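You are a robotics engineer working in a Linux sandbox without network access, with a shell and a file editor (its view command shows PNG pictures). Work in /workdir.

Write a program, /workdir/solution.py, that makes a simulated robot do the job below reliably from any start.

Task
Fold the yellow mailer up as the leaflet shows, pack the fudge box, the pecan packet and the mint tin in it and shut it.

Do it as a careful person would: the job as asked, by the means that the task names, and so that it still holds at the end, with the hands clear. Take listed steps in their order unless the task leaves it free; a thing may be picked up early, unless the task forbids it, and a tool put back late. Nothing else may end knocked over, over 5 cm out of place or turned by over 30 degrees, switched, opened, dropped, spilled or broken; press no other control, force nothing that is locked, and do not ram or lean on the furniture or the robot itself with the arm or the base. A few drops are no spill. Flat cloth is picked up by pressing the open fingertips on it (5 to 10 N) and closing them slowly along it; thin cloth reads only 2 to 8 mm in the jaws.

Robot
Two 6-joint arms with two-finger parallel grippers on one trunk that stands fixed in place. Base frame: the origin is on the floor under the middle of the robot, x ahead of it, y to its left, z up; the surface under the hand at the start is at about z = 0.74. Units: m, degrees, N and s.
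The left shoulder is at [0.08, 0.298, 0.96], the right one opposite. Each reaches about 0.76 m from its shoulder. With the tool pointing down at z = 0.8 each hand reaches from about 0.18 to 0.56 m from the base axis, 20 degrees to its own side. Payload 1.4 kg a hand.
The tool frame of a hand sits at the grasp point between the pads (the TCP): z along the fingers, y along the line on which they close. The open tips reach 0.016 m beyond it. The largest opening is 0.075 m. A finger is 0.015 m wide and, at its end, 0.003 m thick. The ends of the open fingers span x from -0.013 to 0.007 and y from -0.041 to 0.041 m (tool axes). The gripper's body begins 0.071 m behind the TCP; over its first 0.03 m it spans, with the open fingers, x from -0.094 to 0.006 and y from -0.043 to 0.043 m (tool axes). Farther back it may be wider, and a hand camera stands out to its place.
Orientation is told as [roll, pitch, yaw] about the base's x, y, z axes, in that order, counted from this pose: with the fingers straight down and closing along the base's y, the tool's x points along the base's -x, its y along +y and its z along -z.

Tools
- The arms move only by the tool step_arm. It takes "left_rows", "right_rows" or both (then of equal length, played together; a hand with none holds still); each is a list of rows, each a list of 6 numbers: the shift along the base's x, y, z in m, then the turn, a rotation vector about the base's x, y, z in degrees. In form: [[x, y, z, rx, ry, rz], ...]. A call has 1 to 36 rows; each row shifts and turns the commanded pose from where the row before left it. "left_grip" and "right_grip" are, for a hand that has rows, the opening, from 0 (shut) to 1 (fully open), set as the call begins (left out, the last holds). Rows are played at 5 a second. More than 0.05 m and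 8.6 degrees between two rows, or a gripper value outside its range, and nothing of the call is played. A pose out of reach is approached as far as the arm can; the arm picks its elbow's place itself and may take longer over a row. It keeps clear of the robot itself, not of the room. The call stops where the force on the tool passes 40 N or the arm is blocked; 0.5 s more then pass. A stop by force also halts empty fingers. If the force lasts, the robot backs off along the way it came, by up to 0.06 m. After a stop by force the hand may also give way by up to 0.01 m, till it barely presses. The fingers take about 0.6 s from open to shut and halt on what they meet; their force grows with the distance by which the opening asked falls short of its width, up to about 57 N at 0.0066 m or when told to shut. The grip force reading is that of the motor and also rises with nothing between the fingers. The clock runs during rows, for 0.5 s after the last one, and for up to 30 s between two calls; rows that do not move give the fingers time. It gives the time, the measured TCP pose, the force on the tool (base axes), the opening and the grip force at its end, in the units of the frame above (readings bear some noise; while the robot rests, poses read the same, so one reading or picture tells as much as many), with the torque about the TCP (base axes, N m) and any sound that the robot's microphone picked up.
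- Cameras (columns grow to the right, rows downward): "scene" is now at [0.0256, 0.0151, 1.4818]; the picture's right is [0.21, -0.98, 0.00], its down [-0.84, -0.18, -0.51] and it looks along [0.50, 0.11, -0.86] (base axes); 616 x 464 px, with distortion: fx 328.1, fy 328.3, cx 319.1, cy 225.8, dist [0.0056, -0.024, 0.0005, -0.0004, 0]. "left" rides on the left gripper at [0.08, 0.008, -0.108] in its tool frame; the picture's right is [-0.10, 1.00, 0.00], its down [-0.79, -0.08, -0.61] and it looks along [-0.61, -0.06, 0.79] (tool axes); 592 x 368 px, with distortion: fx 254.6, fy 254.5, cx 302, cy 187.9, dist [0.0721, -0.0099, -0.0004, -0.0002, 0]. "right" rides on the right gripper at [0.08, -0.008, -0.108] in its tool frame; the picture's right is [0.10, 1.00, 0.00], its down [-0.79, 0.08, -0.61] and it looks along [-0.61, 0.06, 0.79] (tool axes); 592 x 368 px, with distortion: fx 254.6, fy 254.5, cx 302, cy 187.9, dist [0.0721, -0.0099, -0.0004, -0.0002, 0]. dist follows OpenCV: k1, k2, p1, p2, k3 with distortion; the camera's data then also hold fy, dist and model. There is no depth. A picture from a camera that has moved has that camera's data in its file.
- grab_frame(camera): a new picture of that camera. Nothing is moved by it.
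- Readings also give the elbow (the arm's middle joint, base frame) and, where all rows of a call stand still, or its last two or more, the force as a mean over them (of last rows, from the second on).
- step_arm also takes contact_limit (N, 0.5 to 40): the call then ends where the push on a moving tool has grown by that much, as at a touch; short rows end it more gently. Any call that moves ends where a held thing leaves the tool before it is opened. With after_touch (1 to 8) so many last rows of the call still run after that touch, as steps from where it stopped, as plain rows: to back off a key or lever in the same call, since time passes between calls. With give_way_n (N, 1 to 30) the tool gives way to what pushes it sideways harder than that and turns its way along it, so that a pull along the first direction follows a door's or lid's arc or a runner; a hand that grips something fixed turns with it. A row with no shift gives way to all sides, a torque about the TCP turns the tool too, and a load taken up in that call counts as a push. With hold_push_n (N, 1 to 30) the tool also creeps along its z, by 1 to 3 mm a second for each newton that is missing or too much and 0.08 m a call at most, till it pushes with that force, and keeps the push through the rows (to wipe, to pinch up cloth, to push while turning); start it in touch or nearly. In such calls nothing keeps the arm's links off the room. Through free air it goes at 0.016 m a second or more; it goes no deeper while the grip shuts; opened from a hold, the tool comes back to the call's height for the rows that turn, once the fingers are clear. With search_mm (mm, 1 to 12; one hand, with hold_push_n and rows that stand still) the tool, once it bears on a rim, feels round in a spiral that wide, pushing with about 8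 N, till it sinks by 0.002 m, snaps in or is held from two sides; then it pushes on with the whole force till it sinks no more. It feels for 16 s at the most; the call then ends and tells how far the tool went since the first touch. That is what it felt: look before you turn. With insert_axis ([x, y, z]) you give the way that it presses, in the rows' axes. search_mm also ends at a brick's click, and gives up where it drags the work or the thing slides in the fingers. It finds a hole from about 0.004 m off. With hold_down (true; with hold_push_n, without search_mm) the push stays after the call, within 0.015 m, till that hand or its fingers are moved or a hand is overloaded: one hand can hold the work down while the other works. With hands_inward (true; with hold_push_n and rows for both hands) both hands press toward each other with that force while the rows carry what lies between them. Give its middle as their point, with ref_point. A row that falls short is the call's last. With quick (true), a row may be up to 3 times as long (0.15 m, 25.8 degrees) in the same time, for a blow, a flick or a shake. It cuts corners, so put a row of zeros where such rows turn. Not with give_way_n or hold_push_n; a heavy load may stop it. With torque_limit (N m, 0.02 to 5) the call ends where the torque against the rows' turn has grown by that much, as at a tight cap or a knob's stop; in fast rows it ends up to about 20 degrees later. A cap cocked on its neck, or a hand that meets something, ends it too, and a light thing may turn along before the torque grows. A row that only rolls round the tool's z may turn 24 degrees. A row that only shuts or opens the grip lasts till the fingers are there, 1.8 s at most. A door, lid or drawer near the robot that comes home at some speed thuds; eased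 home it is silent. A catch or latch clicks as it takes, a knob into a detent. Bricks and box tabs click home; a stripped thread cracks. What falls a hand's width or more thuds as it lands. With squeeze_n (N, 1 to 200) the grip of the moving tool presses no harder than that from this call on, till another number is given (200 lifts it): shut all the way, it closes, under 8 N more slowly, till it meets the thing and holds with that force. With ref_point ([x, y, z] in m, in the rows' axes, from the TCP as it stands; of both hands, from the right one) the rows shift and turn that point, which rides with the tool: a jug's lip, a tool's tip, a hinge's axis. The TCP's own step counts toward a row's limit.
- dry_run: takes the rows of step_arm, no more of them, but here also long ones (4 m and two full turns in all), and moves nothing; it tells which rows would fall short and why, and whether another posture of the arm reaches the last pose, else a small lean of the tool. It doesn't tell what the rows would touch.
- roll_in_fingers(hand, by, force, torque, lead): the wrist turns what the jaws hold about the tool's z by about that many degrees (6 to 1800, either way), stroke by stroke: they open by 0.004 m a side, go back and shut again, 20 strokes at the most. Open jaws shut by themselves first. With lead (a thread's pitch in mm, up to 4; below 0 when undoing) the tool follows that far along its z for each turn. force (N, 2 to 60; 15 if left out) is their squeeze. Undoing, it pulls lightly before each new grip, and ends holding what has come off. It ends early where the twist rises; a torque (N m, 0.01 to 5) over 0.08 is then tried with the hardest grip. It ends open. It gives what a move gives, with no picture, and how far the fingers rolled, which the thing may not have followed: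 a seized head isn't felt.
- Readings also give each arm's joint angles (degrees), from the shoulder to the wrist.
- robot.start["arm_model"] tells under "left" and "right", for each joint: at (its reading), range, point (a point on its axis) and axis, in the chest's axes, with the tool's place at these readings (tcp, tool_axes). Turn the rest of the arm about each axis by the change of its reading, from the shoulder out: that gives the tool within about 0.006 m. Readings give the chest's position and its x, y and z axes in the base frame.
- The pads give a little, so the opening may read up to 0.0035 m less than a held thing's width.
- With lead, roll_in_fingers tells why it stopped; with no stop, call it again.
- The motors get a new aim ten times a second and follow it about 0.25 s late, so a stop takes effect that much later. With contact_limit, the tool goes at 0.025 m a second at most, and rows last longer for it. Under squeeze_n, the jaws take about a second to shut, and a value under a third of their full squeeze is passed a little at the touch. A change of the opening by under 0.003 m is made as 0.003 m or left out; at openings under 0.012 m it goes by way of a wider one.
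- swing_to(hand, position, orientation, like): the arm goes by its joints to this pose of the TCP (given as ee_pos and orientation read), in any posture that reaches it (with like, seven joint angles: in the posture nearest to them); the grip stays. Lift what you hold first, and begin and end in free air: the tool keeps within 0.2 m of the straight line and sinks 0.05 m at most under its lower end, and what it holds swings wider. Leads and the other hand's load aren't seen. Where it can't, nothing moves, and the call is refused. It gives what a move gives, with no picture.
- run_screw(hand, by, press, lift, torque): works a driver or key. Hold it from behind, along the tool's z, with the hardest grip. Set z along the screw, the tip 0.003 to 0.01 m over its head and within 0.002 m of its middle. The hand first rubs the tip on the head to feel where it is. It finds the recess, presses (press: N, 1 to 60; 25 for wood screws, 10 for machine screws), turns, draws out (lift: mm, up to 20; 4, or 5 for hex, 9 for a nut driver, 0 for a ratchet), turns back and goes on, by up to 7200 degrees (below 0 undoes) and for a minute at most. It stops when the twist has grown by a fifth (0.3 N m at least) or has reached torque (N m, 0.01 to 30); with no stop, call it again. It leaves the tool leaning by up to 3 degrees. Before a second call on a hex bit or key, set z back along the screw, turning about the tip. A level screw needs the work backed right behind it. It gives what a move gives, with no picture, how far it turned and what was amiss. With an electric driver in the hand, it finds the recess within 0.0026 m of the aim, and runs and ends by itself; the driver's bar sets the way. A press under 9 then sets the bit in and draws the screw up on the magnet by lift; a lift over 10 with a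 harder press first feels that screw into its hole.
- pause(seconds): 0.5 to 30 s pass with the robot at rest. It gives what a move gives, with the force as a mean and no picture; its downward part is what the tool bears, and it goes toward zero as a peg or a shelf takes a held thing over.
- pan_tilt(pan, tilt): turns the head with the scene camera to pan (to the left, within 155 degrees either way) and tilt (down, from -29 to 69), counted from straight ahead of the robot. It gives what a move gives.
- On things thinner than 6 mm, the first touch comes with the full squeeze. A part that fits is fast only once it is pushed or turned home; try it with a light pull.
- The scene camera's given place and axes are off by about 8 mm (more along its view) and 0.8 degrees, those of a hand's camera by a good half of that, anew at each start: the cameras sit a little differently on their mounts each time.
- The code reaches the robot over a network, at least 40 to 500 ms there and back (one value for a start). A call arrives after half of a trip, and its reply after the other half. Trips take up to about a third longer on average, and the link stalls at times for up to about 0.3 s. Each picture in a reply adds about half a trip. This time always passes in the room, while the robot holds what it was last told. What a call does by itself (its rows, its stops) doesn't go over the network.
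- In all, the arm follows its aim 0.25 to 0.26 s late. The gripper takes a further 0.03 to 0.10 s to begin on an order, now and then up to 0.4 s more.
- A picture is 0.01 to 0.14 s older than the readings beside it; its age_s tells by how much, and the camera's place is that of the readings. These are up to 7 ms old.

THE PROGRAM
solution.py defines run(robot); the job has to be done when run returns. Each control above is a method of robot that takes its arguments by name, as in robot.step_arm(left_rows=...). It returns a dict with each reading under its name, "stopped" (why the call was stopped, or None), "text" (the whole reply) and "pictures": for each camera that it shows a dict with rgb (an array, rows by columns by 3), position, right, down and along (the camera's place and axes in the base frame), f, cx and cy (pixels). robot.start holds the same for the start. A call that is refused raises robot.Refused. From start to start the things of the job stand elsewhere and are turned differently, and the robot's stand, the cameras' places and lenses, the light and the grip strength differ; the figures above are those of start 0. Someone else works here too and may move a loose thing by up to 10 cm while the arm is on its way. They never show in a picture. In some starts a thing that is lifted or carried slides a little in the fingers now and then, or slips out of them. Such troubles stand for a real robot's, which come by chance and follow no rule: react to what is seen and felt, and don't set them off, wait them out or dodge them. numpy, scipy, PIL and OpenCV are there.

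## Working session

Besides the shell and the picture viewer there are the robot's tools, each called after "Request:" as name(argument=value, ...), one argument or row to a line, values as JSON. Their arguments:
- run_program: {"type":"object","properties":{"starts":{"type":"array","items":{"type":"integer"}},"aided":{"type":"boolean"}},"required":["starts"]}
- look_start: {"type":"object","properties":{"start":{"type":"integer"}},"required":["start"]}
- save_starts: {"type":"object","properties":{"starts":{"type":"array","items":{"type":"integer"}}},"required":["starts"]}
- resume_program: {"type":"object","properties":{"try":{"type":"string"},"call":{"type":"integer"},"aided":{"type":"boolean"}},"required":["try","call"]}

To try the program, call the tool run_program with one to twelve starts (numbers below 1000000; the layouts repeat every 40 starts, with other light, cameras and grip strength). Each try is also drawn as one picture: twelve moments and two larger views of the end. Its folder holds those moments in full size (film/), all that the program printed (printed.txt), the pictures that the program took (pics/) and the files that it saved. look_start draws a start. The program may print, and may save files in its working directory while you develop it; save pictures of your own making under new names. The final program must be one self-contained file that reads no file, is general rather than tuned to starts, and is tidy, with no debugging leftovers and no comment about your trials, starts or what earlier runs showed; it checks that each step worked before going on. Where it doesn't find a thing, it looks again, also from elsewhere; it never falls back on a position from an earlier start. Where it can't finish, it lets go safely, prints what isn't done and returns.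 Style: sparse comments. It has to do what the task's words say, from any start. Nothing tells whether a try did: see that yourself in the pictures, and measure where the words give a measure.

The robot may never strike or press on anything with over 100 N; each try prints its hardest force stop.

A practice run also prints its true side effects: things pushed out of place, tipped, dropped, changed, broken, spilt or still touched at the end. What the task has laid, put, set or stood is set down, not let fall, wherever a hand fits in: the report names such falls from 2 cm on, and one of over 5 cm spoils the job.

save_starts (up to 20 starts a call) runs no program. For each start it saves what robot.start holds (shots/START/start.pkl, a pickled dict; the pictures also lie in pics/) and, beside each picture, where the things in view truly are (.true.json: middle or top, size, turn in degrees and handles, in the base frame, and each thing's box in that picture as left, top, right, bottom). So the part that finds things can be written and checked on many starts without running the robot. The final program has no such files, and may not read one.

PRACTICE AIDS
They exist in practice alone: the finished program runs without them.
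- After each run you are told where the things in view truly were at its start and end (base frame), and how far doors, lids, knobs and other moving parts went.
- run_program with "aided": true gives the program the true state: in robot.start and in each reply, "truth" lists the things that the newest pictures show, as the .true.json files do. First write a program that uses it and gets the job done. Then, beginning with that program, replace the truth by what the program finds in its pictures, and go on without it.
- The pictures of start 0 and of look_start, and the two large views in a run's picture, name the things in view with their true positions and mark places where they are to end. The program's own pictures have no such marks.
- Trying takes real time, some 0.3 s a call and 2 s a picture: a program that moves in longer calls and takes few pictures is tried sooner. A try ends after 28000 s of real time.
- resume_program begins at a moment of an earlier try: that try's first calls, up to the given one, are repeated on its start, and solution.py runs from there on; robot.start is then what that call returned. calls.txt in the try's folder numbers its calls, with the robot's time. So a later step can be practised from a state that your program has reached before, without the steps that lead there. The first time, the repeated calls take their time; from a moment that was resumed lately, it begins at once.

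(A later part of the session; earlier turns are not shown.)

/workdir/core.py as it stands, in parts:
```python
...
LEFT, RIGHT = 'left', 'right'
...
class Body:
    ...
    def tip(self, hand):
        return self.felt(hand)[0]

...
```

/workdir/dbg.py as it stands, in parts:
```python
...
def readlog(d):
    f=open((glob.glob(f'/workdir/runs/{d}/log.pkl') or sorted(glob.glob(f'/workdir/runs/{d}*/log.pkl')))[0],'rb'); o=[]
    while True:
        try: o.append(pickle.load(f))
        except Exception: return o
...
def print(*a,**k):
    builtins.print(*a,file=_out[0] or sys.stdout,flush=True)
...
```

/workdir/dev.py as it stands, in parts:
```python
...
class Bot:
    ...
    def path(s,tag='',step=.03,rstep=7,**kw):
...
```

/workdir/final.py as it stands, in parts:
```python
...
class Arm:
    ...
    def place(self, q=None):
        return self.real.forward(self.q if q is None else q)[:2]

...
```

Request:
run_program(
  starts=[3031,3001,3002],
  aided=true,
)

```text
start 3031: the program ran to its end; ended at 972 s after 548 calls; force stops 0; side effects: none; picture: runs/126_start3031/film.png
truly, at the start (base frame, m): yellow mailer middle [0.411, -0.088, 0.741], turned -34.0 degrees; fudge box middle [0.389, 0.365, 0.749], turned -44.0 degrees; yellow mailer inside top [0.413, -0.085, 0.743], turned -34.0 degrees; pecan packet middle [0.529, 0.25, 0.748], turned 66.0 degrees; mint tin middle [0.291, -0.432, 0.748], turned 22.0 degrees; yellow mailer front wall middle [0.363, -0.16, 0.741], turned to 0.0 degrees (shut 90.0, open 0.0); yellow mailer right front ear middle [0.458, -0.222, 0.741], turned to -0.0 degrees (shut 90.0, open 0.0); yellow mailer left front ear middle [0.269, -0.096, 0.741], turned to -0.0 degrees (shut 90.0, open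 0.0); yellow mailer right outer wall middle [0.515, -0.159, 0.741], turned to -0.0 degrees (shut 90.0, open 0.0); yellow mailer left outer wall middle [0.306, -0.018, 0.741], turned to -0.0 degrees (shut 90.0, open 0.0); yellow mailer left inner wall middle [0.247, 0.021, 0.741], turned to 0.0 degrees (shut 90.0, open 0.0); yellow mailer right wall top middle [0.545, -0.178, 0.741], turned to 0.0 degrees (shut 90.0, open 0.0); yellow mailer left wall top middle [0.276, 0.002, 0.741], turned to -0.0 degrees (shut 90.0, open 0.0); yellow mailer back wall middle [0.459, -0.016, 0.741], turned to -0.0 degrees (shut 90.0, open 0.0); yellow mailer left back ear middle [0.363, 0.046, 0.741], turned to 0.0 degrees (shut 90.0, open 0.0); yellow mailer right inner wall middle [0.574, -0.198, 0.741], turned to 0.0 degrees (shut 90.0, open 0.0)
truly, at the end (base frame, m): yellow mailer middle [0.454, -0.003, 0.741], turned -86.0 degrees; pecan packet middle [0.458, -0.008, 0.769], turned 2.0 degrees
truly, parts that move: yellow mailer front wall turns from 90 (shut) to 0 (open) degrees: 0 at the start, -0.1 to 140 on the way, 89.3 at the end; yellow mailer right front ear turns from 90 (shut) to 0 (open) degrees: -0 at the start, -18.4 to 150.8 on the way, 89.5 at the end; yellow mailer left front ear turns from 90 (shut) to 0 (open) degrees: -0 at the start, -5.1 to 153.5 on the way, 89.5 at the end; yellow mailer right outer wall turns from 90 (shut) to 0 (open) degrees: -0 at the start, -1.7 to 90.4 on the way, 89.6 at the end; yellow mailer left outer wall turns from 90 (shut) to 0 (open) degrees: -0 at the start, -1.8 to 90.4 on the way, 89.6 at the end; yellow mailer left inner wall turns from 90 (shut) to 0 (open) degrees: 0 at the start, -0.1 to 105.7 on the way, 86.9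 at the end; yellow mailer right wall top turns from 90 (shut) to 0 (open) degrees: 0 at the start, -1.8 to 99 on the way, 92.6 at the end; yellow mailer left wall top turns from 90 (shut) to 0 (open) degrees: -0 at the start, -3.4 to 99.2 on the way, 92.5 at the end
DIGEST
[379] 693s TROUBLE pack the fudge box is not where it was lay_in>pick | M[0.458, -0.003, 0.741] y-90 t0 F=89 B=90 lfe=90 lbe=90 lo=89.6 lt=92.6 li=86.7 lw=-6 
[548] 972s END 11:52:03 12:10:24 | M[0.454, -0.003, 0.741] y-86 t0

start 3001: the program ran to its end; ended at 1023 s after 553 calls; force stops 0; side effects: none; picture: runs/126_start3001/film.png
truly, at the start (base frame, m): yellow mailer middle [0.518, -0.126, 0.741], turned 66.0 degrees; fudge box middle [0.485, 0.358, 0.749], turned -81.0 degrees; yellow mailer inside top [0.514, -0.124, 0.743], turned 66.0 degrees; pecan packet middle [0.347, 0.251, 0.748], turned -152.0 degrees; mint tin middle [0.363, -0.247, 0.748], turned -28.0 degrees; yellow mailer left lid wing middle [0.319, -0.154, 0.741], turned to 0.0 degrees (shut 90.0, open 0.0); yellow mailer left back ear middle [0.395, -0.196, 0.741], turned to 0.0 degrees (shut 90.0, open 0.0); yellow mailer lid middle [0.361, -0.057, 0.741], turned to -0.0 degrees (shut 90.0, open 0.0); yellow mailer back wall middle [0.439, -0.091, 0.741], turned to -0.0 degrees (shut 90.0, open 0.0); yellow mailer right lid wing middle [0.403, 0.04, 0.741], turned to 0.0 degrees (shut 90.0, open 0.0); yellow mailer left outer wall middle [0.468, -0.241, 0.741], turned to -0.0 degrees (shut 90.0, open 0.0); yellow mailer tuck flap middle [0.287, -0.025, 0.741], turned to -0.0 degrees (shut 90.0, open 0.0); yellow mailer left wall top middle [0.453, -0.274, 0.741], turned to 0.0 degrees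 (shut 90.0, open 0.0); yellow mailer left inner wall middle [0.439, -0.306, 0.741], turned to 0.0 degrees (shut 90.0, open 0.0); yellow mailer right back ear middle [0.486, 0.013, 0.741], turned to 0.0 degrees (shut 90.0, open 0.0); yellow mailer left front ear middle [0.551, -0.264, 0.741], turned to -0.0 degrees (shut 90.0, open 0.0)
truly, at the end (base frame, m): yellow mailer middle [0.438, -0.01, 0.741], turned -79.0 degrees; pecan packet middle [0.449, -0.014, 0.769], turned -171.0 degrees
truly, parts that move: yellow mailer left lid wing turns from 90 (shut) to 0 (open) degrees: 0 at the start, -17.9 to 104 on the way, 88.7 at the end; yellow mailer left back ear turns from 90 (shut) to 0 (open) degrees: 0 at the start, -4.9 to 147.5 on the way, 89.5 at the end; yellow mailer lid turns from 90 (shut) to 0 (open) degrees: -0 at the start, -2.3 to 91.5 on the way, 91.5 at the end; yellow mailer back wall turns from 90 (shut) to 0 (open) degrees: -0 at the start, -0.2 to 139.8 on the way, 91 at the end; yellow mailer right lid wing turns from 90 (shut) to 0 (open) degrees: 0 at the start, 0 to 95.2 on the way, 89.1 at the end; yellow mailer left outer wall turns from 90 (shut) to 0 (open) degrees: -0 at the start, -0.1 to 90.5 on the way, 89.6 at the end; yellow mailer tuck flap turns from 90 (shut) to 0 (open) degrees: -0 at the start, -0 to 118.2 on the way, 88.1 at the end; yellow mailer left wall top turns from 90 (shut) to 0 (open) degrees: 0 at the start, -2.2 to 99.3 on the way, 88.2 at the end
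DIGEST
[523] 958s TROUBLE shut a move fell short tuck_flap>lift>move>play>play | M[0.464, -0.004, 0.741] y-87 t0 F=91 B=91 lfe=90 lt=88.3 li=91.0 ro=89.6 rt=92.8 ri=86.5 L=70 lw
[553] 1023s END 11:52:04 12:10:55 | M[0.438, -0.01, 0.741] y-79 t0

start 3002: the program ran to its end; ended at 595 s after 290 calls; force stops 1, the hardest at 40 N; side effects: none; picture: runs/126_start3002/film.png
truly, at the start (base frame, m): yellow mailer middle [0.411, 0.076, 0.741], turned -160.0 degrees; fudge box middle [0.262, 0.341, 0.749], turned 42.0 degrees; yellow mailer inside top [0.412, 0.072, 0.743], turned -160.0 degrees; pecan packet middle [0.434, 0.341, 0.748], turned 17.0 degrees; mint tin middle [0.365, -0.325, 0.748], turned 91.0 degrees; yellow mailer right back ear middle [0.332, -0.042, 0.741], turned to 0.0 degrees (shut 90.0, open 0.0); yellow mailer right wall top middle [0.258, 0.022, 0.741], turned to 0.0 degrees (shut 90.0, open 0.0); yellow mailer right inner wall middle [0.225, 0.01, 0.741], turned to 0.0 degrees (shut 90.0, open 0.0); yellow mailer right lid wing middle [0.368, -0.121, 0.741], turned to 0.0 degrees (shut 90.0, open 0.0); yellow mailer right outer wall middle [0.292, 0.034, 0.741], turned to -0.0 degrees (shut 90.0, open 0.0); yellow mailer front wall middle [0.382, 0.157, 0.741], turned to 0.0 degrees (shut 90.0, open 0.0); yellow mailer right front ear middle [0.275, 0.118, 0.741], turned to -0.0 degrees (shut 90.0, open 0.0); yellow mailer back wall middle [0.44, -0.006, 0.741], turned to -0.0 degrees (shut 90.0, open 0.0); yellow mailer lid middle [0.468, -0.086, 0.741], turned to -0.0 degrees (shut 90.0, open 0.0); yellow mailer left front ear middle [0.489, 0.194, 0.741], turned to -0.0 degrees (shut 90.0, open 0.0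); yellow mailer tuck flap middle [0.495, -0.162, 0.741], turned to -0.0 degrees (shut 90.0, open 0.0)
truly, at the end (base frame, m): yellow mailer middle [0.42, 0.075, 0.742], turned -157.0 degrees; fudge box middle [0.262, 0.341, 0.749], turned 42.0 degrees; yellow mailer inside top [0.421, 0.072, 0.743], turned -157.0 degrees; pecan packet middle [0.371, 0.361, 0.748], turned 12.0 degrees; mint tin middle [0.362, -0.37, 0.748], turned -134.0 degrees; yellow mailer right back ear middle [0.351, -0.047, 0.753], turned to 28.4 degrees (shut 90.0, open 0.0); yellow mailer right outer wall middle [0.304, 0.026, 0.742], turned to 0.1 degrees (shut 90.0, open 0.0); yellow mailer right wall top middle [0.271, 0.012, 0.742], turned to -0.1 degrees (shut 90.0, open 0.0); yellow mailer right lid wing middle [0.389, -0.124, 0.742], turned to 0.2 degrees (shut 90.0, open 0.0); yellow mailer right inner wall middle [0.238, -0.002, 0.742], turned to -0.1 degrees (shut 90.0, open 0.0); yellow mailer back wall middle [0.454, -0.005, 0.742], turned to 0.0 degrees (shut 90.0, open 0.0); yellow mailer lid middle [0.487, -0.083, 0.742], turned to 0.0 degrees (shut 90.0, open 0.0); yellow mailer right front ear middle [0.282, 0.109, 0.742], turned to 0.8 degrees (shut 90.0, open 0.0); yellow mailer tuck flap middle [0.519, -0.157, 0.742], turned to 0.0 degrees (shut 90.0, open 0.0); yellow mailer front wall middle [0.386, 0.155, 0.742], turned to 0.0 degrees (shut 90.0, open 0.0); yellow mailer left back ear middle [0.558, 0.041, 0.742], turned to 0.2 degrees (shut 90.0, open 0.0)
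truly, parts that move: yellow mailer right back ear turns from 90 (shut) to 0 (open) degrees: 0 at the start, 0 to 62 on the way, 28.4 at the end; yellow mailer right wall top turns from 90 (shut) to 0 (open) degrees: 0 at the start, -0.1 to 0 on the way, -0.1 at the end; yellow mailer right inner wall turns from 90 (shut) to 0 (open) degrees: 0 at the start, -0.1 to 0 on the way, -0.1 at the end; yellow mailer right lid wing turns from 90 (shut) to 0 (open) degrees: 0 at the start, 0 to 0.2 on the way, 0.2 at the end; yellow mailer right outer wall turns from 90 (shut) to 0 (open) degrees: -0 at the start, -0 to 0.4 on the way, 0.1 at the end; yellow mailer front wall turns from 90 (shut) to 0 (open) degrees: 0 at the start, 0 to 1.6 on the way, 0 at the end; yellow mailer right front ear turns from 90 (shut) to 0 (open) degrees: -0 at the start, -0 to 0.8 on the way, 0.8 at the end; yellow mailer back wall turns from 90 (shut) to 0 (open) degrees: -0 at the start, -0.1 to 0.1 on the way, 0 at the end
DIGEST
[47] 89s TROUBLE clear_table the pecan packet is not in the fingers park>pick>check_load | M[0.411, 0.076, 0.741] y-160 t0 
[107] 207s TROUBLE raise_wall stopped in row 3 (right hand): the arm was blocked (hand on something outside); the commanded pose is now the measured one lead>take>span>mo
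[149] 295s TROUBLE raise_wall stopped in row 5 (right hand): the arm was blocked (hand on something outside); the commanded pose is now the measured one lead>take>span>mo
[202] 410s TROUBLE raise_wall the edge of the front was not caught lead>take>span | M[0.419, 0.069, 0.742] y-160 t0 
[255] 521s TROUBLE raise_wall the edge of the front was not caught lead>take>span | M[0.431, 0.073, 0.742] y-161 t0 
[290] 595s TROUBLE raise_wall stopped in row 5 (right hand): the force on the tool passed its limit at 40 N (the readings are from after the stop); the commanded pose is 
[290] FAILED Trouble('stopped in row 5 (right hand): the force on the tool passed its limit at 40 N (the readings are from after the stop); the commanded pose is now the 
[290] 595s END 11:52:04 12:00:12 | M[0.42, 0.075, 0.742] y-157 t0
```

```bash
cd /workdir && sed -n 1,110p runs/126_start3002/dbg.txt | cut -c1-200; python3 tmp/resurvey.py 126_start3002
```

```text
[1] 1s STEP survey
[36] 68s SURVEY gauge [-16.16  -9.5    0.  ] [-1.9] foot [ 0.69 -0.02  0.62  0.35]
[36] 68s STEP clear_table
[37] see q0.96 err(0.1,-0.0,0.0) moved 0/0  | M[0.411, 0.076, 0.741] y-160 t0 
[38] item fudge box 1.96 [0.253 0.337] 40 err[-2.  1.] -2 tilt 0
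[38] item pecan packet 2.09 [0.426 0.331] 16 err[-1.  0.] -1 tilt 0
[38] item mint tin 2.00 [ 0.34  -0.335] 88 err[ 4. -2.] -3 tilt 0
[42] item pecan packet 2.71 [0.423 0.336] 196 err[-4.  5.] -1 tilt 0
[43] follow [-1  0  0] l[-110 -247 46] e[-1 0 0] F[0 0 0] w75.0/0  | M[0.411, 0.076, 0.741] y-160 t0 
[44] follow [-1  1  1] l[-110 -249 35] e[-2 1 1] F[0 -1 1] w75.0/0  | M[0.411, 0.076, 0.741] y-160 t0 
[45] follow [0 0 0] l[-111 -248 28] e[-1 1 1] F[1 -1 1] w75.0/0  | M[0.411, 0.076, 0.741] y-160 t0 
[46] follow [ 0  0 -1] l[-110 -247 7] e[-1 1 0] F[-1 0 1] w75.0/0  | M[0.411, 0.076, 0.741] y-160 t0 
[47] grip l[-111 -248 5] e[-1 1 2] F[0 0 0] w0.0/0  | M[0.411, 0.076, 0.741] y-160 t0 
[47] 89s TROUBLE clear_table the pecan packet is not in the fingers park>pick>check_load
[53] see q0.96 err(0.0,-0.0,0.0) moved 0/0  | M[0.411, 0.076, 0.741] y-160 t0 
[53] 97s STEP clear_table
[54] see q0.96 err(0.0,0.0,0.0) moved 0/0  | M[0.411, 0.076, 0.741] y-160 t0 
[55] item fudge box 1.97 [0.254 0.336] 42 err[-1. -0.] 0 tilt 0
[55] item pecan packet 2.11 [0.363 0.354] 10 err[-1.  1.] -2 tilt 0
[55] item mint tin 2.00 [ 0.34  -0.335] 88 err[ 4. -2.] -3 tilt 0
[59] item mint tin 2.52 [ 0.336 -0.341] 90 err[ 0. -8.] -1 tilt 0
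[60] follow [-3  2  2] r[185 367 44] e[-3 2 2] F[0 -1 1] w75.0/0  | M[0.411, 0.076, 0.741] y-160 t0 
[61] follow [-2  1 -1] r[184 368 37] e[-3 2 0] F[0 0 0] w75.0/0  | M[0.411, 0.076, 0.741] y-160 t0 
[62] follow [-1  0  1] r[183 369 27] e[-4 2 1] F[0 -1 1] w75.0/0  | M[0.411, 0.076, 0.741] y-160 t0 
[63] follow [ 0 -1  0] r[183 370 6] e[-3 1 1] F[-1 0 1] w75.0/0  | M[0.411, 0.076, 0.741] y-160 t0 
[64] grip r[183 369 5] e[-4 1 2] F[0 -1 3] w43.6/17  | M[0.411, 0.076, 0.741] y-160 t0 
[67] set r[198 406 4] e[-3 0 0] F[0 1 5] w43.6/17  | M[0.411, 0.076, 0.741] y-160 t0 
[71] see q0.96 err(0.0,0.0,0.0) moved 0/-0  | M[0.411, 0.076, 0.741] y-160 t0 
[71] 130s STEP raise_wall front
[71] 130s lead [0.   7.88] [   0.42    0.06 -215.  ] left front 0 -1
[74] see q0.95 err(-0.3,-0.1,0.2) moved 0/0  | M[0.411, 0.076, 0.741] y-160 t0 
[79] caught r[37 -89 3] e[1 5 -3] F[0 -1 11] w67.5/7  | M[0.41, 0.077, 0.742] y-161 t0 
[80] rolled r[42 -70 21] e[-4 -4 4] F[-1 -1 8] w52.4/0  | M[0.41, 0.078, 0.742] y-161 t0 
[86] caught r[33 -96 4] e[5 12 -5] F[-2 -3 12] w54.3/6  | M[0.411, 0.076, 0.741] y-161 t0 
[87] rolled r[40 -76 22] e[-2 7 -1] F[-2 -5 8] w52.4/0  | M[0.411, 0.074, 0.742] y-160 t0 
[93] caught r[35 -89 3] e[3 2 -3] F[2 2 8] w53.2/4  | M[0.413, 0.07, 0.742] y-160 t0 
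[94] rolled r[39 -74 21] e[-1 3 -1] F[-2 -2 9] w51.9/0  | M[0.413, 0.07, 0.742] y-160 t0 
[100] caught r[29 -100 4] e[9 10 -5] F[2 2 10] w52.6/1  | M[0.412, 0.072, 0.742] y-160 t0 
[101] rolled r[43 -72 14] e[-5 -2 7] F[-2 -1 10] w51.7/0  | M[0.416, 0.073, 0.742] y-161 t0 
  <107>  stopped in row 3 (right hand): the arm was blocked (hand on something outside); the commanded pose is now the measured one
[107] 207s TROUBLE raise_wall stopped in row 3 (right hand): the arm was blocked (hand on something outside); the commanded pose is now the measured one lead>take>span>move>play
  <109>  stopped in row 1 (right hand): the arm was blocked (hand on something outside); the commanded pose is now the measured one
[113] see q0.96 err(-0.3,0.0,0.0) moved 4/-0  | M[0.414, 0.073, 0.742] y-160 t0 
[113] 218s STEP raise_wall front
[113] 218s lead [0.   7.88] [   0.42    0.06 -215.  ] left front 0 -1
[116] see q0.96 err(-0.5,0.4,-0.1) moved 0/-0  | M[0.414, 0.073, 0.742] y-160 t0 
[121] caught r[35 -94 4] e[3 10 -4] F[-1 -1 12] w52.8/2  | M[0.415, 0.072, 0.741] y-161 t0 
[122] rolled r[41 -78 22] e[-3 10 -1] F[-2 -3 8] w51.7/0  | M[0.415, 0.071, 0.742] y-160 t0 
[128] caught r[33 -93 4] e[5 6 -5] F[-2 -2 12] w55.4/6  | M[0.416, 0.069, 0.742] y-160 t0 
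[129] rolled r[41 -75 22] e[-3 3 -1] F[-2 -2 9] w53.9/0  | M[0.416, 0.069, 0.741] y-160 t0 
[135] caught r[37 -92 4] e[1 2 -3] F[-3 -2 12] w53.7/4  | M[0.416, 0.069, 0.742] y-160 t0 
[136] rolled r[41 -77 21] e[-3 2 0] F[-1 -1 10] w52.1/0  | M[0.416, 0.069, 0.742] y-160 t0 
[142] caught r[30 -101 4] e[8 8 -5] F[2 1 12] w56.8/9  | M[0.414, 0.072, 0.742] y-161 t0 
[143] rolled r[48 -71 7] e[-10 -7 14] F[-1 0 8] w51.7/0  | M[0.42, 0.075, 0.741] y-161 t0 
  <149>  stopped in row 5 (right hand): the arm was blocked (hand on something outside); the commanded pose is now the measured one
[149] 295s TROUBLE raise_wall stopped in row 5 (right hand): the arm was blocked (hand on something outside); the commanded pose is now the measured one lead>take>span>move>play
[155] see q0.96 err(-0.2,-0.3,0.0) moved 8/1  | M[0.418, 0.066, 0.742] y-159 t0 
[155] 307s STEP raise_wall front
[155] 307s lead [0.   7.93] [   0.42    0.06 -215.  ] left front 0 -1
[158] see q0.95 err(-0.4,0.3,-0.1) moved 1/-0  | M[0.418, 0.066, 0.742] y-159 t0 
[163] caught r[38 -92 4] e[0 8 -4] F[0 -1 9] w56.5/5  | M[0.418, 0.067, 0.741] y-160 t0 F=2 
[164] rolled r[42 -77 21] e[-4 8 0] F[-1 -4 8] w51.7/0  | M[0.418, 0.067, 0.742] y-160 t0 
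[170] caught r[36 -92 3] e[2 8 -4] F[-2 -3 12] w55.0/6  | M[0.419, 0.065, 0.742] y-159 t0 
[171] rolled r[41 -77 22] e[-3 8 -1] F[-2 -4 8] w53.2/0  | M[0.419, 0.065, 0.742] y-159 t0 
[177] caught r[38 -90 4] e[0 3 -3] F[0 1 8] w54.3/3  | M[0.421, 0.063, 0.742] y-159 t0 
[178] rolled r[40 -76 22] e[-2 4 -1] F[-2 -3 9] w53.0/0  | M[0.421, 0.063, 0.742] y-159 t0 
[184] caught r[36 -96 3] e[2 6 -4] F[0 1 8] w54.8/4  | M[0.42, 0.066, 0.742] y-159 t0 
[185] rolled r[40 -81 22] e[-2 6 -1] F[-2 -2 9] w53.5/0  | M[0.42, 0.066, 0.742] y-159 t0 
[191] caught r[31 -103 4] e[7 10 -5] F[0 1 8] w54.1/1  | M[0.419, 0.068, 0.742] y-160 t0 
[192] rolled r[41 -81 22] e[-3 4 -1] F[-1 -2 10] w53.2/0  | M[0.419, 0.068, 0.742] y-160 t0 
[198] caught r[35 -101 4] e[3 5 -4] F[-2 -2 13] w53.2/6  | M[0.418, 0.07, 0.742] y-160 t0 
[199] rolled r[40 -84 21] e[-2 4 -1] F[-2 -1 10] w51.5/0  | M[0.418, 0.07, 0.741] y-160 t0 
[202] spanned r[38 -115 92] e[1 0 5] F[0 1 0] w75.0/0  | M[0.419, 0.069, 0.742] y-160 t0 
[202] 410s TROUBLE raise_wall the edge of the front was not caught lead>take>span
[208] see q0.96 err(-0.2,-0.1,0.8) moved 3/-0  | M[0.419, 0.069, 0.742] y-160 t0 
[208] 420s STEP raise_wall front
[208] 420s lead [0.   7.92] [   0.42    0.06 -215.  ] left front 0 -1
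[211] see q0.95 err(-0.9,-0.2,0.9) moved 1/0  | M[0.419, 0.069, 0.742] y-160 t0 
[216] caught r[38 -94 4] e[0 10 -4] F[-2 -3 10] w54.6/7  | M[0.419, 0.07, 0.742] y-160 t0 F=1 
[217] rolled r[43 -76 22] e[-5 7 -1] F[-1 -3 8] w52.6/0  | M[0.42, 0.068, 0.741] y-160 t0 
[223] caught r[36 -93 3] e[2 6 -4] F[-1 -1 10] w57.2/7  | M[0.42, 0.068, 0.742] y-159 t0 
[224] rolled r[40 -76 21] e[-2 3 1] F[-2 -1 10] w51.7/0  | M[0.42, 0.068, 0.742] y-159 t0 
[230] caught r[36 -91 4] e[2 4 -3] F[-2 -1 10] w54.3/3  | M[0.421, 0.067, 0.742] y-159 t0 
[231] rolled r[40 -77 22] e[-2 5 -1] F[-2 -3 9] w53.0/0  | M[0.421, 0.067, 0.742] y-159 t0 
[237] caught r[35 -97 4] e[3 7 -5] F[-2 -2 12] w54.6/2  | M[0.42, 0.069, 0.742] y-160 t0 
[238] rolled r[41 -79 22] e[-3 4 -1] F[-2 -3 7] w53.7/0  | M[0.42, 0.069, 0.742] y-160 t0 
[244] caught r[27 -107 12] e[11 14 -14] F[10 8 15] w56.5/5  | M[0.418, 0.07, 0.742] y-160 t0 
[245] rolled r[53 -65 -8] e[-15 -13 30] F[-3 -1 5] w51.9/0  | M[0.431, 0.073, 0.742] y-161 t0 
[251] caught r[35 -99 4] e[3 6 -4] F[0 0 8] w53.2/4  | M[0.431, 0.074, 0.742] y-161 t0 
[252] rolled r[41 -83 21] e[-3 5 -1] F[-1 -3 9] w51.9/0  | M[0.431, 0.074, 0.742] y-161 t0 
[255] spanned r[41 -112 95] e[0 0 4] F[0 0 0] w74.8/0  | M[0.431, 0.073, 0.742] y-161 t0 
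[255] 521s TROUBLE raise_wall the edge of the front was not caught lead>take>span
[261] see q0.96 err(-0.3,0.1,0.3) moved 13/-1  | M[0.431, 0.073, 0.742] y-161 t0 
[261] 531s STEP raise_wall front
[261] 531s lead [0.   1.73] [   0.42   -0.06 -145.  ] right right back ear 0 -1
[264] see q0.95 err(-0.4,0.7,0.2) moved 1/-0  | M[0.431, 0.073, 0.742] y-161 t0 
[269] caught l[118 81 4] e[-8 1 -3] F[2 0 12] w49.5/5  | M[0.43, 0.072, 0.742] y-161 t0 
[270] rolled l[102 80 17] e[-2 2 3] F[-2 3 12] w37.0/0  | M[0.429, 0.074, 0.742] y-160 t0 rbe=15 
[276] caught l[119 78 3] e[-9 4 -3] F[1 -2 13] w48.2/6  | M[0.426, 0.072, 0.742] y-160 t0 rbe=14 
[277] rolled l[107 77 19] e[-7 5 0] F[3 -2 11] w45.1/6  | M[0.424, 0.074, 0.742] y-159 t0 rbe=60 
[280] caught l[121 77 4] e[-11 5 -4] F[2 -1 12] w45.3/10  | M[0.422, 0.073, 0.742] y-159 t0 rbe=15 
[281] rolled l[107 76 19] e[-9 6 -1] F[3 -2 12] w44.4/5  | M[0.42, 0.075, 0.742] y-157 t0 rbe=62 
[284] spanned l[136 79 91] e[2 -2 6] F[-1 1 0] w64.5/0  | M[0.42, 0.075, 0.742] y-157 t0 rbe=28 
[286] see q0.96 err(-0.4,-0.2,0.5) moved 11/4  | M[0.42, 0.075, 0.742] y-157 t0 
[288] see q0.95 err(-0.3,-0.2,0.5) moved 0/0  | M[0.42, 0.075, 0.742] y-157 t0 
  <290>  stopped in row 5 (right hand): the force on the tool passed its limit at 40 N (the readings are from after the stop); the commanded pose is now the measured one
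[290] 595s TROUBLE raise_wall stopped in row 5 (right hand): the force on the tool passed its limit at 40 N (the readings are from after the stop); the commanded pose is now the measured one lead>take
Traceback (most recent call last):
  File "/workdir/steps.py", line 96, in skim
    self.move(hand, (start + .012 * unit(start - end) + (.012 + lift) * Z, R), (start + lift * Z,), step=.012)
126_start3002
  5 left [1.4 0.7 1.3] [ 0.1  0.2 -0.2] [ 0. -0.] [-0.2  0.5]
  8 left [-0.6  2.  -0.9] [-0.2 -0.   0.3] [0.2 0.3] [ 0.2 -0.1]
  11 left [-1.6 -2.2  0.8] [0.3 0.2 0.2] [-0.1 -0.3]
  14 left [-0.5  0.5  0.5] [ 0.2 -0.1  0. ] [-0.  -0.2] [ 0.  -0.5]
  17 left [ 1.2 -1.6 -1.5] [-0.2 -0.4 -0.3] [-0.1  0.4]
  21 right [-0.2  0.1  1.5] [-0.1  0.3  0. ] [-0.   0.2] [ 0.1 -0.1]
  24 right [ 0.8 -1.7  0.4] [ 0.1  0.  -0.3] [ 0.1 -0.3] [-0.   0.2]
  27 right [-0.9  2.1 -2.6] [-0.2 -0.2 -0.1] [-0.4  0.5]
  30 right [ 1.1 -0.2 -0.3] [ 0.  -0.2  0.1] [ 0.1 -0.3] [ 0.  -0.4]
  33 right [-0.5  0.2  0.4] [ 0.1 -0.1  0.3] [0.1 0.6]
```

View /workdir/tmp/m.png

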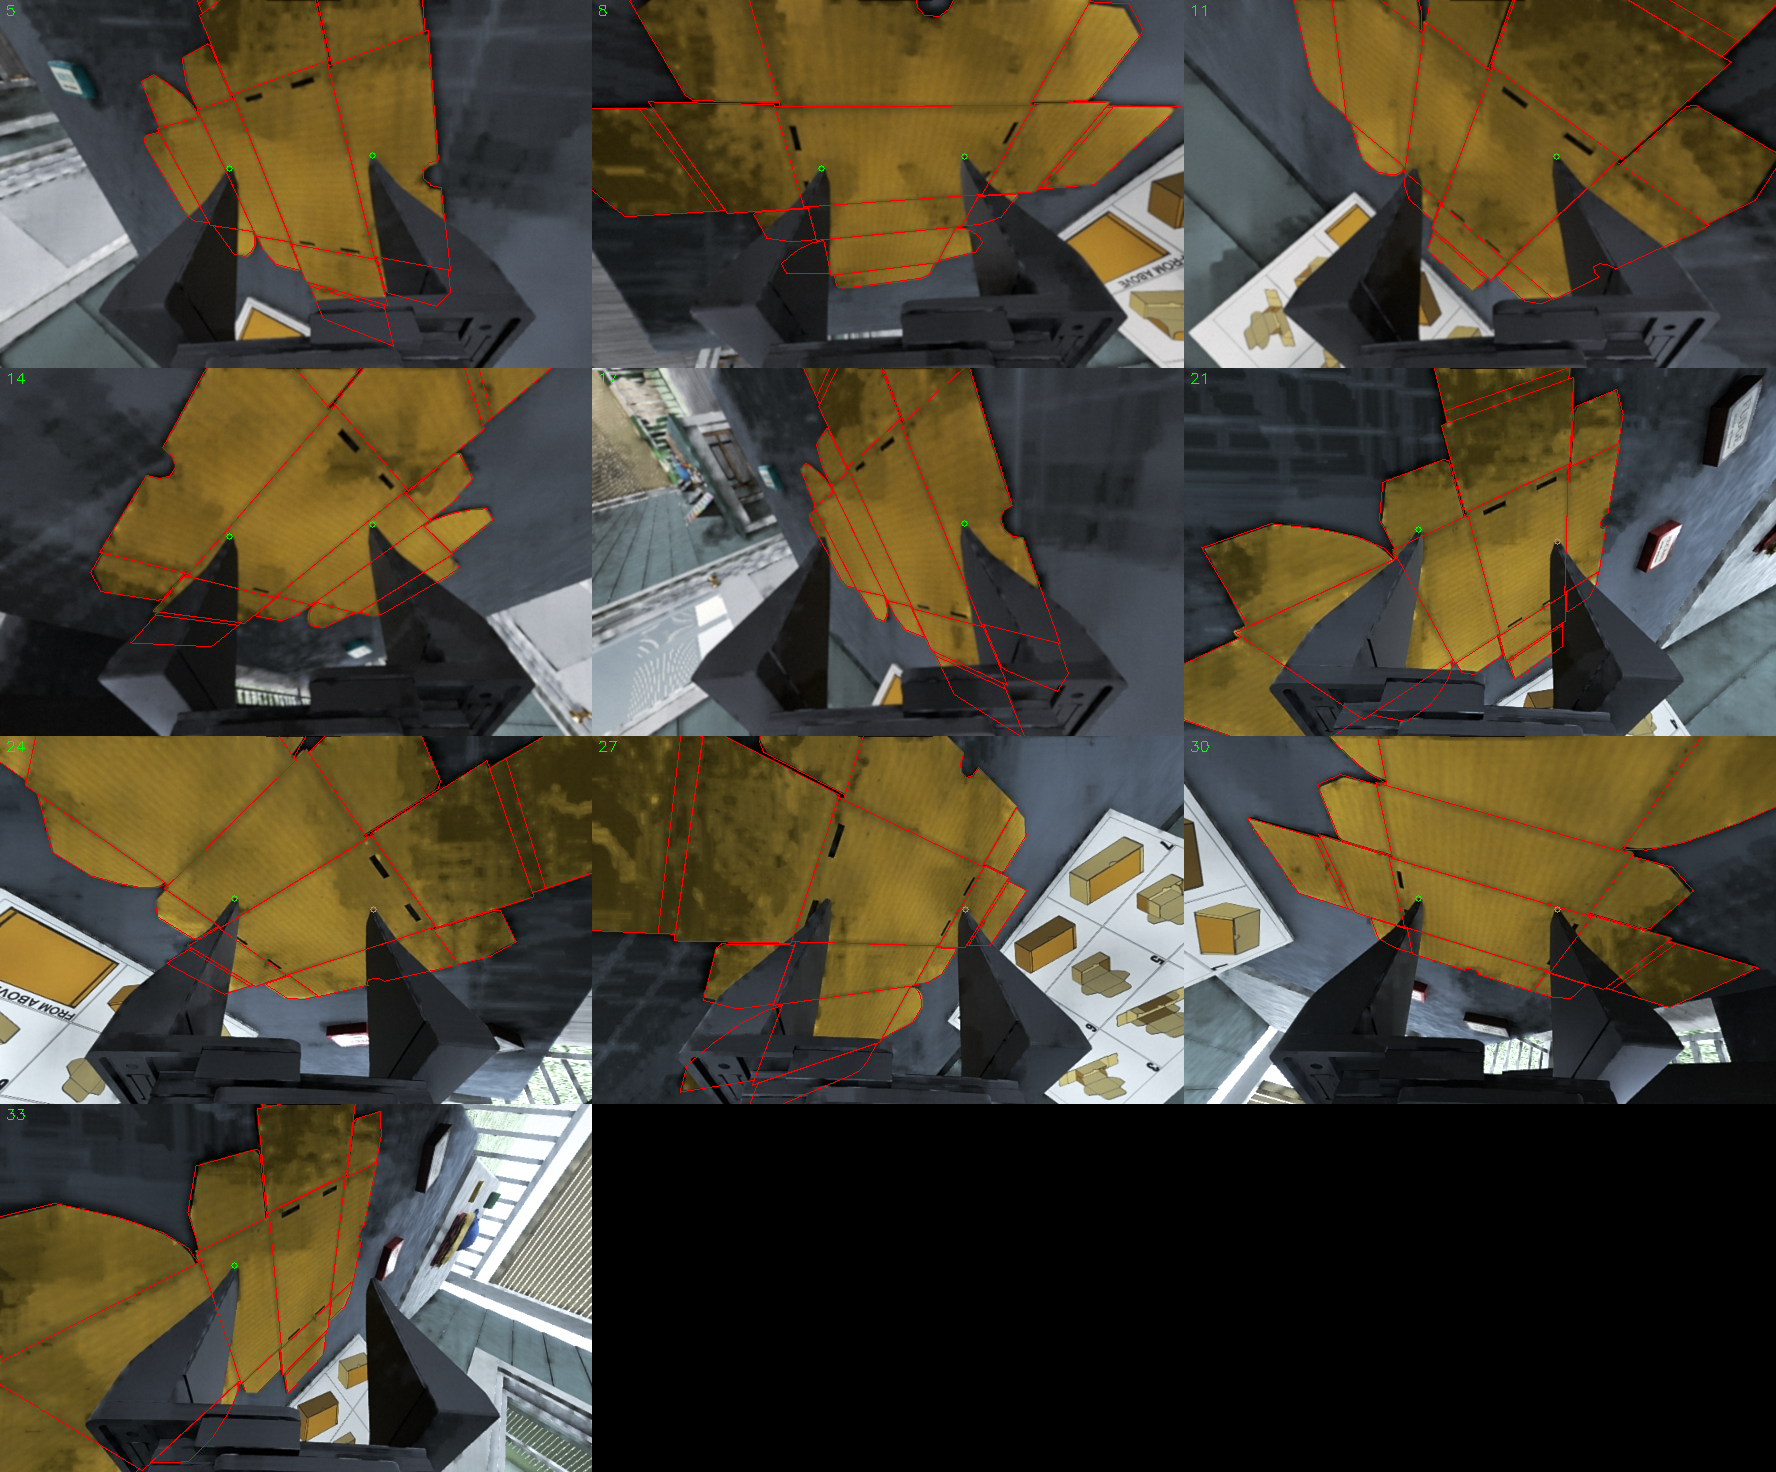

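```bash
cd /workdir && cat > tmp/spanstat.py <<'E'
import sys; sys.path.insert(0,'/workdir')
from dbg import *
from job import *
import re as _re
for run in sorted(os.path.basename(x) for x in glob.glob('runs/1[12][0-9]_start*') if os.path.exists(x+'/dbg.txt') and os.path.exists(x+'/log.pkl')):
    L={e['n']:e for e in readlog(run) if e['name']!='state'}
    lines=open(f'runs/{run}/dbg.txt').read().split('\n')
    seq=[]
    for i,l in enumerate(lines):
        m=_re.match(r'\[(\d+)\] (caught|rolled|spanned) ([lr])\[(.*?)\] e\[(.*?)\] F\[.*?\] w([\d.]+)/(-?\d+)',l)
        if 'TROUBLE' in l and seq: m=None; builtins.print(run,'ABORT',seq); seq=[]
        if not m: continue
        n=int(m[1]); h=LEFT if m[3]=='l' else RIGHT
        if m[2]=='caught' and not seq:
            d=L[n]['d']; a=d['arm'][h]; tip,R=a.place(); p=np.array(m[4].split(),float)
            kind='front' if abs(p[0])<60 else 'liner' if abs(p[0])>170 else 'ear'
            seq=[f"{n} {kind} {m[3]} tip{tip[:2].round(2)} q{np.degrees(a.q).round().astype(int)} e[{m[5]}]"]
        if m[2]=='rolled': seq.append('Y' if int(m[7])>2 else 'n')
        if m[2]=='spanned': builtins.print(run,seq[0],''.join(seq[1:])); seq=[]
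E
python3 tmp/spanstat.py > tmp/spanstat.txt; wc -l tmp/spanstat.txt; for k in front ear liner; do echo $k; grep " $k " tmp/spanstat.txt | awk '{print $NF}' | sort | uniq -c | sort -rn | tr '\n' ' '; echo; done; grep " front " tmp/spanstat.txt | cut -c1-150
```

```text
160 tmp/spanstat.txt
front
      5 nYY       3 nnnnnn       3 YY       2 'n']       1 nnnYY 
ear
     37 nYY      22 YY       7 nnnYY       6 nnYY       1 nnnnnn       1 -7]'] 
liner
     64 YY       6 nYY       1 nnnnnYY       1 nYnY 
110_start13 114 front r tip[0.42 0.05] q[45 68 49 54 93 18] e[-3 5 -4] nYY
110_start20 62 front l tip[0.39 0.22] q[ 13  29 125  10  98  25] e[-6 3 -3] nYY
110_start26 98 front r tip[0.39 0.05] q[46 62 61 52 98 16] e[-1 3 -6] nYY
115_start28 113 front r tip[0.4  0.05] q[46 65 56 52 95 24] e[-2 4 -7] nYY
115_start32 78 front r tip[0.36 0.05] q[47 65 57 60 93 51] e[-3 2 -5] nnnnnn
115_start32 131 front r tip[0.37 0.05] q[46 65 56 61 93 50] e[-2 3 -5] YY
115_start34 94 front r tip[0.33 0.01] q[ 49  40 106  19  88 -14] e[2 6 -5] YY
118_start42 78 front r tip[0.33 0.13] q[59 73 37 58 96 44] e[1 7 -4] YY
118_start43 107 front r tip[0.39 0.05] q[50 63 59 49 96 20] e[-1 2 -3] nnnYY
118_start78 78 front r tip[0.43 0.05] q[ 46  67  50  58 105  70] e[-3 4 -4] nYY
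126_start3002 ABORT ['79 front r tip[0.33 0.13] q[59 73 38 57 96 44] e[1 5 -3]', 'n', 'n', 'n', 'n']
126_start3002 ABORT ['121 front r tip[0.34 0.13] q[59 72 39 57 96 44] e[3 10 -4]', 'n', 'n', 'n', 'n']
126_start3002 163 front r tip[0.34 0.12] q[58 70 44 54 96 42] e[0 8 -4] nnnnnn
126_start3002 216 front r tip[0.34 0.13] q[58 71 41 56 96 42] e[0 10 -4] nnnnnn
```

```bash
cd /workdir && ls runs/125_start3031/pics | grep png | tail -22 | tr '\n' ' '; echo; sed -n '250,290p' runs/125_start3031/calls.txt | tr '\n' ';'; echo; grep -n "STEP fold_left_side" -A32 runs/126_start3031/dbg.txt | cut -c1-230; ls runs/125_start3031/film; cat tmp/crop.py
```

```text
215_scene.png 222_scene.png 229_scene.png 242_scene.png 244_scene.png 250_scene.png 266_scene.png 273_scene.png 280_scene.png 287_scene.png 303_scene.png 305_scene.png 307_scene.png 309_scene.png 311_scene.png 313_scene.png 315_scene.png 317_scene.png 319_scene.png 321_scene.png 323_scene.png 325_scene.png 
250 482.3 s step_arm;251 482.4 s grab_frame;252 485.3 s step_arm;253 486.1 s swing_to;254 487.9 s step_arm;255 489.7 s step_arm;256 493.7 s step_arm;257 496.6 s step_arm;258 496.7 s grab_frame;259 498.1 s step_arm;260 498.8 s swing_to;261 503.0 s step_arm;262 504.4 s step_arm;263 505.4 s step_arm;264 506.2 s step_arm;265 507.1 s step_arm;266 508.7 s step_arm;267 509.7 s step_arm;268 511.2 s step_arm;269 512.2 s step_arm;270 513.5 s step_arm;271 514.4 s step_arm;272 515.6 s step_arm;273 519.2 s step_arm;274 519.4 s grab_frame;275 523.9 s step_arm;276 523.9 s grab_frame;277 528.3 s step_arm;278 528.3 s grab_frame;279 529.9 s step_arm;280 530.0 s grab_frame;281 534.1 s step_arm;282 534.1 s grab_frame;283 538.2 s step_arm;284 538.3 s grab_frame;285 539.8 s step_arm;286 539.8 s grab_frame;287 543.7 s step_arm;288 543.8 s grab_frame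;289 547.7 s step_arm;290 547.8 s grab_frame;
124:[271] 524s STEP fold_left_side
125-[272] see q0.96 err(0.7,1.5,-0.7) moved 1/-0 B~56 | M[0.422, 0.011, 0.741] y-87 t0 F=76 B=57 lfe=78 rfe=78 lbe=74 lo=42 lt=1 li=20 ro=42 rt=1 ri=24 
126-[275] stood r[97 -22 52] e[-5 0 -1] F[3 -2 3] w44.6/0  | M[0.422, 0.011, 0.742] y-87 t0 F=76 B=56 lfe=78 rfe=83 lbe=74 rbe=77 lo=42 lt=1 li=20 ro=69.7 rt=2 ri=26 
127-[276] front l[-61 -59 45] e[8 -2 4] F[-2 1 4] w2.6/52 r[98 -22 52] e[-6 0 -1] F[3 -3 4] w44.6/1  | M[0.422, 0.011, 0.741] y-87 t0 F=88 B=56 lfe=83 rfe=87 lbe=74 rbe=76 lo=39 lt=1 li=20 ro=69.0 rt=3 ri=27 
128-[277] pinched r[93 -19 57] e[-1 -3 -6] F[3 -5 5] w5.2/52  | M[0.423, 0.011, 0.741] y-87 t0 F=88 B=56 lfe=82 rfe=90 lbe=74 rbe=90 lo=39 lt=1 li=20 ro=90.4 rt=2 ri=4 
129-[282] see q0.93 err(-0.2,2.2,-1.1) moved 2/-0 B~55 | M[0.423, 0.011, 0.741] y-87 t0 F=88 B=57 lfe=82 rfe=90 lbe=74 rbe=90 lo=39 lt=1 li=20 ro=90.4 rt=3 ri=4 
130-[286] pinched l[-99 52 48] e[2 1 0] F[-1 0 2] w2.5/22  | M[0.424, 0.011, 0.741] y-87 t0 F=88 B=56 lfe=82 rfe=90 lbe=77 rbe=90 lo=39 lt=1 li=20 ro=90.4 rt=1 ri=4 lw=-7 
131-[287] upright l[-94 24 39] e[3 0 -1] F[0 2 5] w2.5/21  | M[0.424, 0.011, 0.741] y-87 t0 F=88 B=91 lfe=82 rfe=90 lbe=87 rbe=90 lo=39 lt=1 li=20 ro=90.4 rt=1 ri=4 lw=-7 rw=1 
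132-[293] see q0.97 err(0.1,1.9,-0.9) moved 1/0 B~89 | M[0.424, 0.012, 0.741] y-87 t0 F=88 B=91 rfe=90 rbe=90 lt=1 li=20 ro=90.4 rt=2 ri=3 lw=-7 rw=1 
133-[296] stood l[-92 -20 91] e[2 -2 1] F[-3 -1 0] w0.0/40  | M[0.425, 0.013, 0.741] y-88 t0 F=88 B=91 lfe=90 rfe=90 lbe=90 rbe=90 lo=90.1 lt=4 li=24 ro=90.4 rt=2 ri=3 lw=-7 rw=1 
134-[298] bent l[-81 -22 78] e[4 0 0] F[-3 -1 5] w0.0/40  | M[0.425, 0.013, 0.741] y-87 t0 F=88 B=90 lfe=90 rfe=90 lbe=90 rbe=90 lo=90.4 lt=47 li=40 ro=90.4 rt=2 ri=3 lw=-7 rw=1 
135-[299] follow [2 0 2] l[-77 -22 69] e[2 0 2] F[0 1 5] w0.0/40  | M[0.425, 0.013, 0.741] y-87 t0 F=88 B=90 lfe=90 rfe=90 lbe=90 rbe=90 lo=90.4 lt=76.1 li=38 ro=90.4 rt=2 ri=3 lw=-7 
136-[300] follow [1 1 2] l[-77 -23 63] e[2 0 3] F[0 1 4] w0.0/40  | M[0.425, 0.013, 0.741] y-87 t0 F=88 B=90 lfe=89 rfe=90 lbe=89 rbe=90 lo=87.0 lt=87.9 li=38 ro=90.4 rt=2 ri=3 rw=1 
137-[304] stood l[-70 -21 73] e[2 -1 1] F[-2 -1 1] w63.4/0  | M[0.425, 0.013, 0.741] y-88 t0 F=88 B=90 lfe=90 rfe=90 lbe=90 rbe=90 lo=89.9 lt=58 li=24 ro=90.4 rt=2 ri=3 lw=-7 
138-[305] down l[-77 -20 57] e[-3 -2 -3] F[-1 -1 2] w44.5/0  | M[0.425, 0.013, 0.741] y-87 t0 F=88 B=90 lfe=90 rfe=90 lbe=90 rbe=90 lo=90.0 lt=82.6 li=34 ro=90.4 rt=2 ri=3 rw=1 
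139-  <306> stopped in row 3 (left hand): the held thing left the tool; the commanded pose is now the measured one
140-[308] narrow l[-90 -18 57] e[2 -4 -4] F[0 0 3] w20.2/4  | M[0.425, 0.013, 0.741] y-87 t0 F=88 B=90 lfe=90 rfe=90 lbe=90 rbe=90 lo=90.4 lt=99.1 li=46 ro=90.4 rt=2 ri=3 rw=1 
141-[309] half l[-88 -15 46] e[0 -4 -6] F[-2 -2 4] w26.4/2  | M[0.425, 0.014, 0.741] y-87 t0 F=88 B=90 lfe=90 rfe=90 lbe=90 rbe=90 lo=89.8 lt=98.8 li=50 ro=90.4 rt=2 ri=3 rw=1 
142-[310] low l[-88 -10 32] e[1 -2 -13] F[-4 -5 10] w26.9/7  | M[0.426, 0.014, 0.741] y-87 t0 F=88 B=90 lfe=90 rfe=90 lbe=90 rbe=90 lo=90.4 lt=99.0 li=60.3 ro=90.4 rt=2 ri=3 rw=1 
143-[311] squeezed l[-95 -8 32] e[8 -4 -13] F[-6 -3 9] w11.8/29  | M[0.427, 0.013, 0.741] y-88 t0 F=88 B=90 lfe=90 rfe=90 lbe=90 rbe=91 lo=90.4 lt=74.5 li=105.7 ro=90.4 rt=2 ri=3 rw=1 
144-  <312> heard: click, click
145-[312] eased l[-95 -18 22] e[6 4 5] F[0 1 -1] w15.9/0  | M[0.427, 0.014, 0.741] y-88 t0 F=88 B=90 lfe=90 rfe=90 lbe=90 rbe=91 lo=89.8 lt=80.4 li=98.9 ro=90.4 rt=2 ri=3 rw=1 
146-[313] gripped l[-96 -18 22] e[7 4 5] F[0 1 0] w9.7/10  | M[0.427, 0.014, 0.742] y-88 t0 F=88 B=90 lfe=90 rfe=90 lbe=90 rbe=91 lo=90.4 lt=80.9 li=99.4 ro=90.4 rt=2 ri=3 rw=1 
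147-[314] dragged l[-95 -21 13] e[6 6 2] F[-3 1 17] w9.9/8  | M[0.427, 0.014, 0.741] y-88 t0 F=88 B=90 lfe=90 rfe=90 lbe=90 rbe=91 lo=90.4 lt=80.9 li=99.4 ro=90.4 ri=3 
148-[317] off l[-88 -21 89] e[-2 -1 -1] F[0 1 -1] w22.7/0  | M[0.427, 0.014, 0.741] y-88 t0 F=88 B=90 lfe=90 rfe=90 lbe=90 rbe=91 lo=89.6 lt=81.3 li=98.0 ro=90.4 ri=3 lw=-7 
149-[319] follow [1 1 2] l[-88 -23 76] e[1 1 2] F[-1 0 1] w0.0/40  | M[0.427, 0.014, 0.741] y-88 t0 F=88 B=90 lfe=90 rfe=90 lbe=90 rbe=91 lo=89.6 lt=81.3 li=98.0 ro=90.4 ri=3 lw=-7 
150-[320] follow [ 0  0 -2] l[-87 -22 74] e[0 1 -1] F[0 -1 2] w0.0/40  | M[0.427, 0.014, 0.741] y-88 t0 F=88 B=90 lfe=90 rfe=90 lbe=90 rbe=91 lo=89.6 lt=81.3 li=98.0 ro=90.4 rt=2 ri=3 lw=-7 
151-[321] felt l[-86 -22 72] e[0 1 -11] F[-2 -3 9] w0.0/41  | M[0.427, 0.015, 0.741] y-88 t0 F=88 B=90 lfe=90 rfe=90 lbe=90 rbe=91 lo=90.4 lt=83.2 li=96.1 ro=90.4 rt=2 ri=3 lw=-7 
152-[322] seated l[-85 -24 68] e[-1 3 -7] F[-1 -3 22] w0.0/40  | M[0.427, 0.015, 0.741] y-88 t0 F=88 B=90 lfe=90 rfe=90 lbe=90 rbe=91 lo=90.4 lt=94.1 li=86.3 ro=90.4 rt=2 ri=3 lw=-7 
153-[325] see q0.96 err(0.1,2.3,-0.8) moved 4/-1 B~88 lo~88 | M[0.427, 0.015, 0.741] y-88 t0 F=88 B=90 rfe=90 rbe=91 lt=93.0 ro=90.4 rt=2 ri=3 lw=-7 
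154-[325] 611s STEP fold_right_side
155-[329] pinched l[-94 -24 45] e[4 3 3] F[-1 -1 4] w9.0/33  | M[0.428, 0.015, 0.741] y-88 t0 F=88 B=90 lfe=90 rfe=90 lbe=90 rbe=91 lo=90.2 lt=93.2 li=87.2 ro=90.4 ri=3 
156-[330] holds l[-93 -26 43] e[3 5 5] F[0 -1 10] w9.0/33  | M[0.428, 0.015, 0.741] y-88 t0 F=88 B=90 lfe=90 rfe=90 lbe=90 rbe=91 lo=90.2 lt=93.2 li=87.2 ro=90.4 ri=3 
00_0s.png
01_46s.png
02_108s.png
03_186s.png
04_271s.png
05_333s.png
06_417s.png
07_497s.png
08_528s.png
09_538s.png
10_549s.png
11_559s.png
import sys
from PIL import Image, ImageDraw
out,cols,box,scale=sys.argv[1],int(sys.argv[2]),[int(x) for x in sys.argv[3].split(',')],float(sys.argv[4])
ims=[]
for f in sys.argv[5:]:
    im=Image.open(f).convert('RGB').crop(box); im=im.resize((int(im.width*scale),int(im.height*scale)),Image.LANCZOS); ImageDraw.Draw(im).text((3,3),f.split('/')[1][-4:]+' '+f.split('/')[-1],fill=(0,255,0)); ims.append(im)
w,h=ims[0].size; M=Image.new('RGB',(w*cols,h*((len(ims)+cols-1)//cols)))
for i,im in enumerate(ims): M.paste(im,(w*(i%cols),h*(i//cols)))
M.save(out)
```

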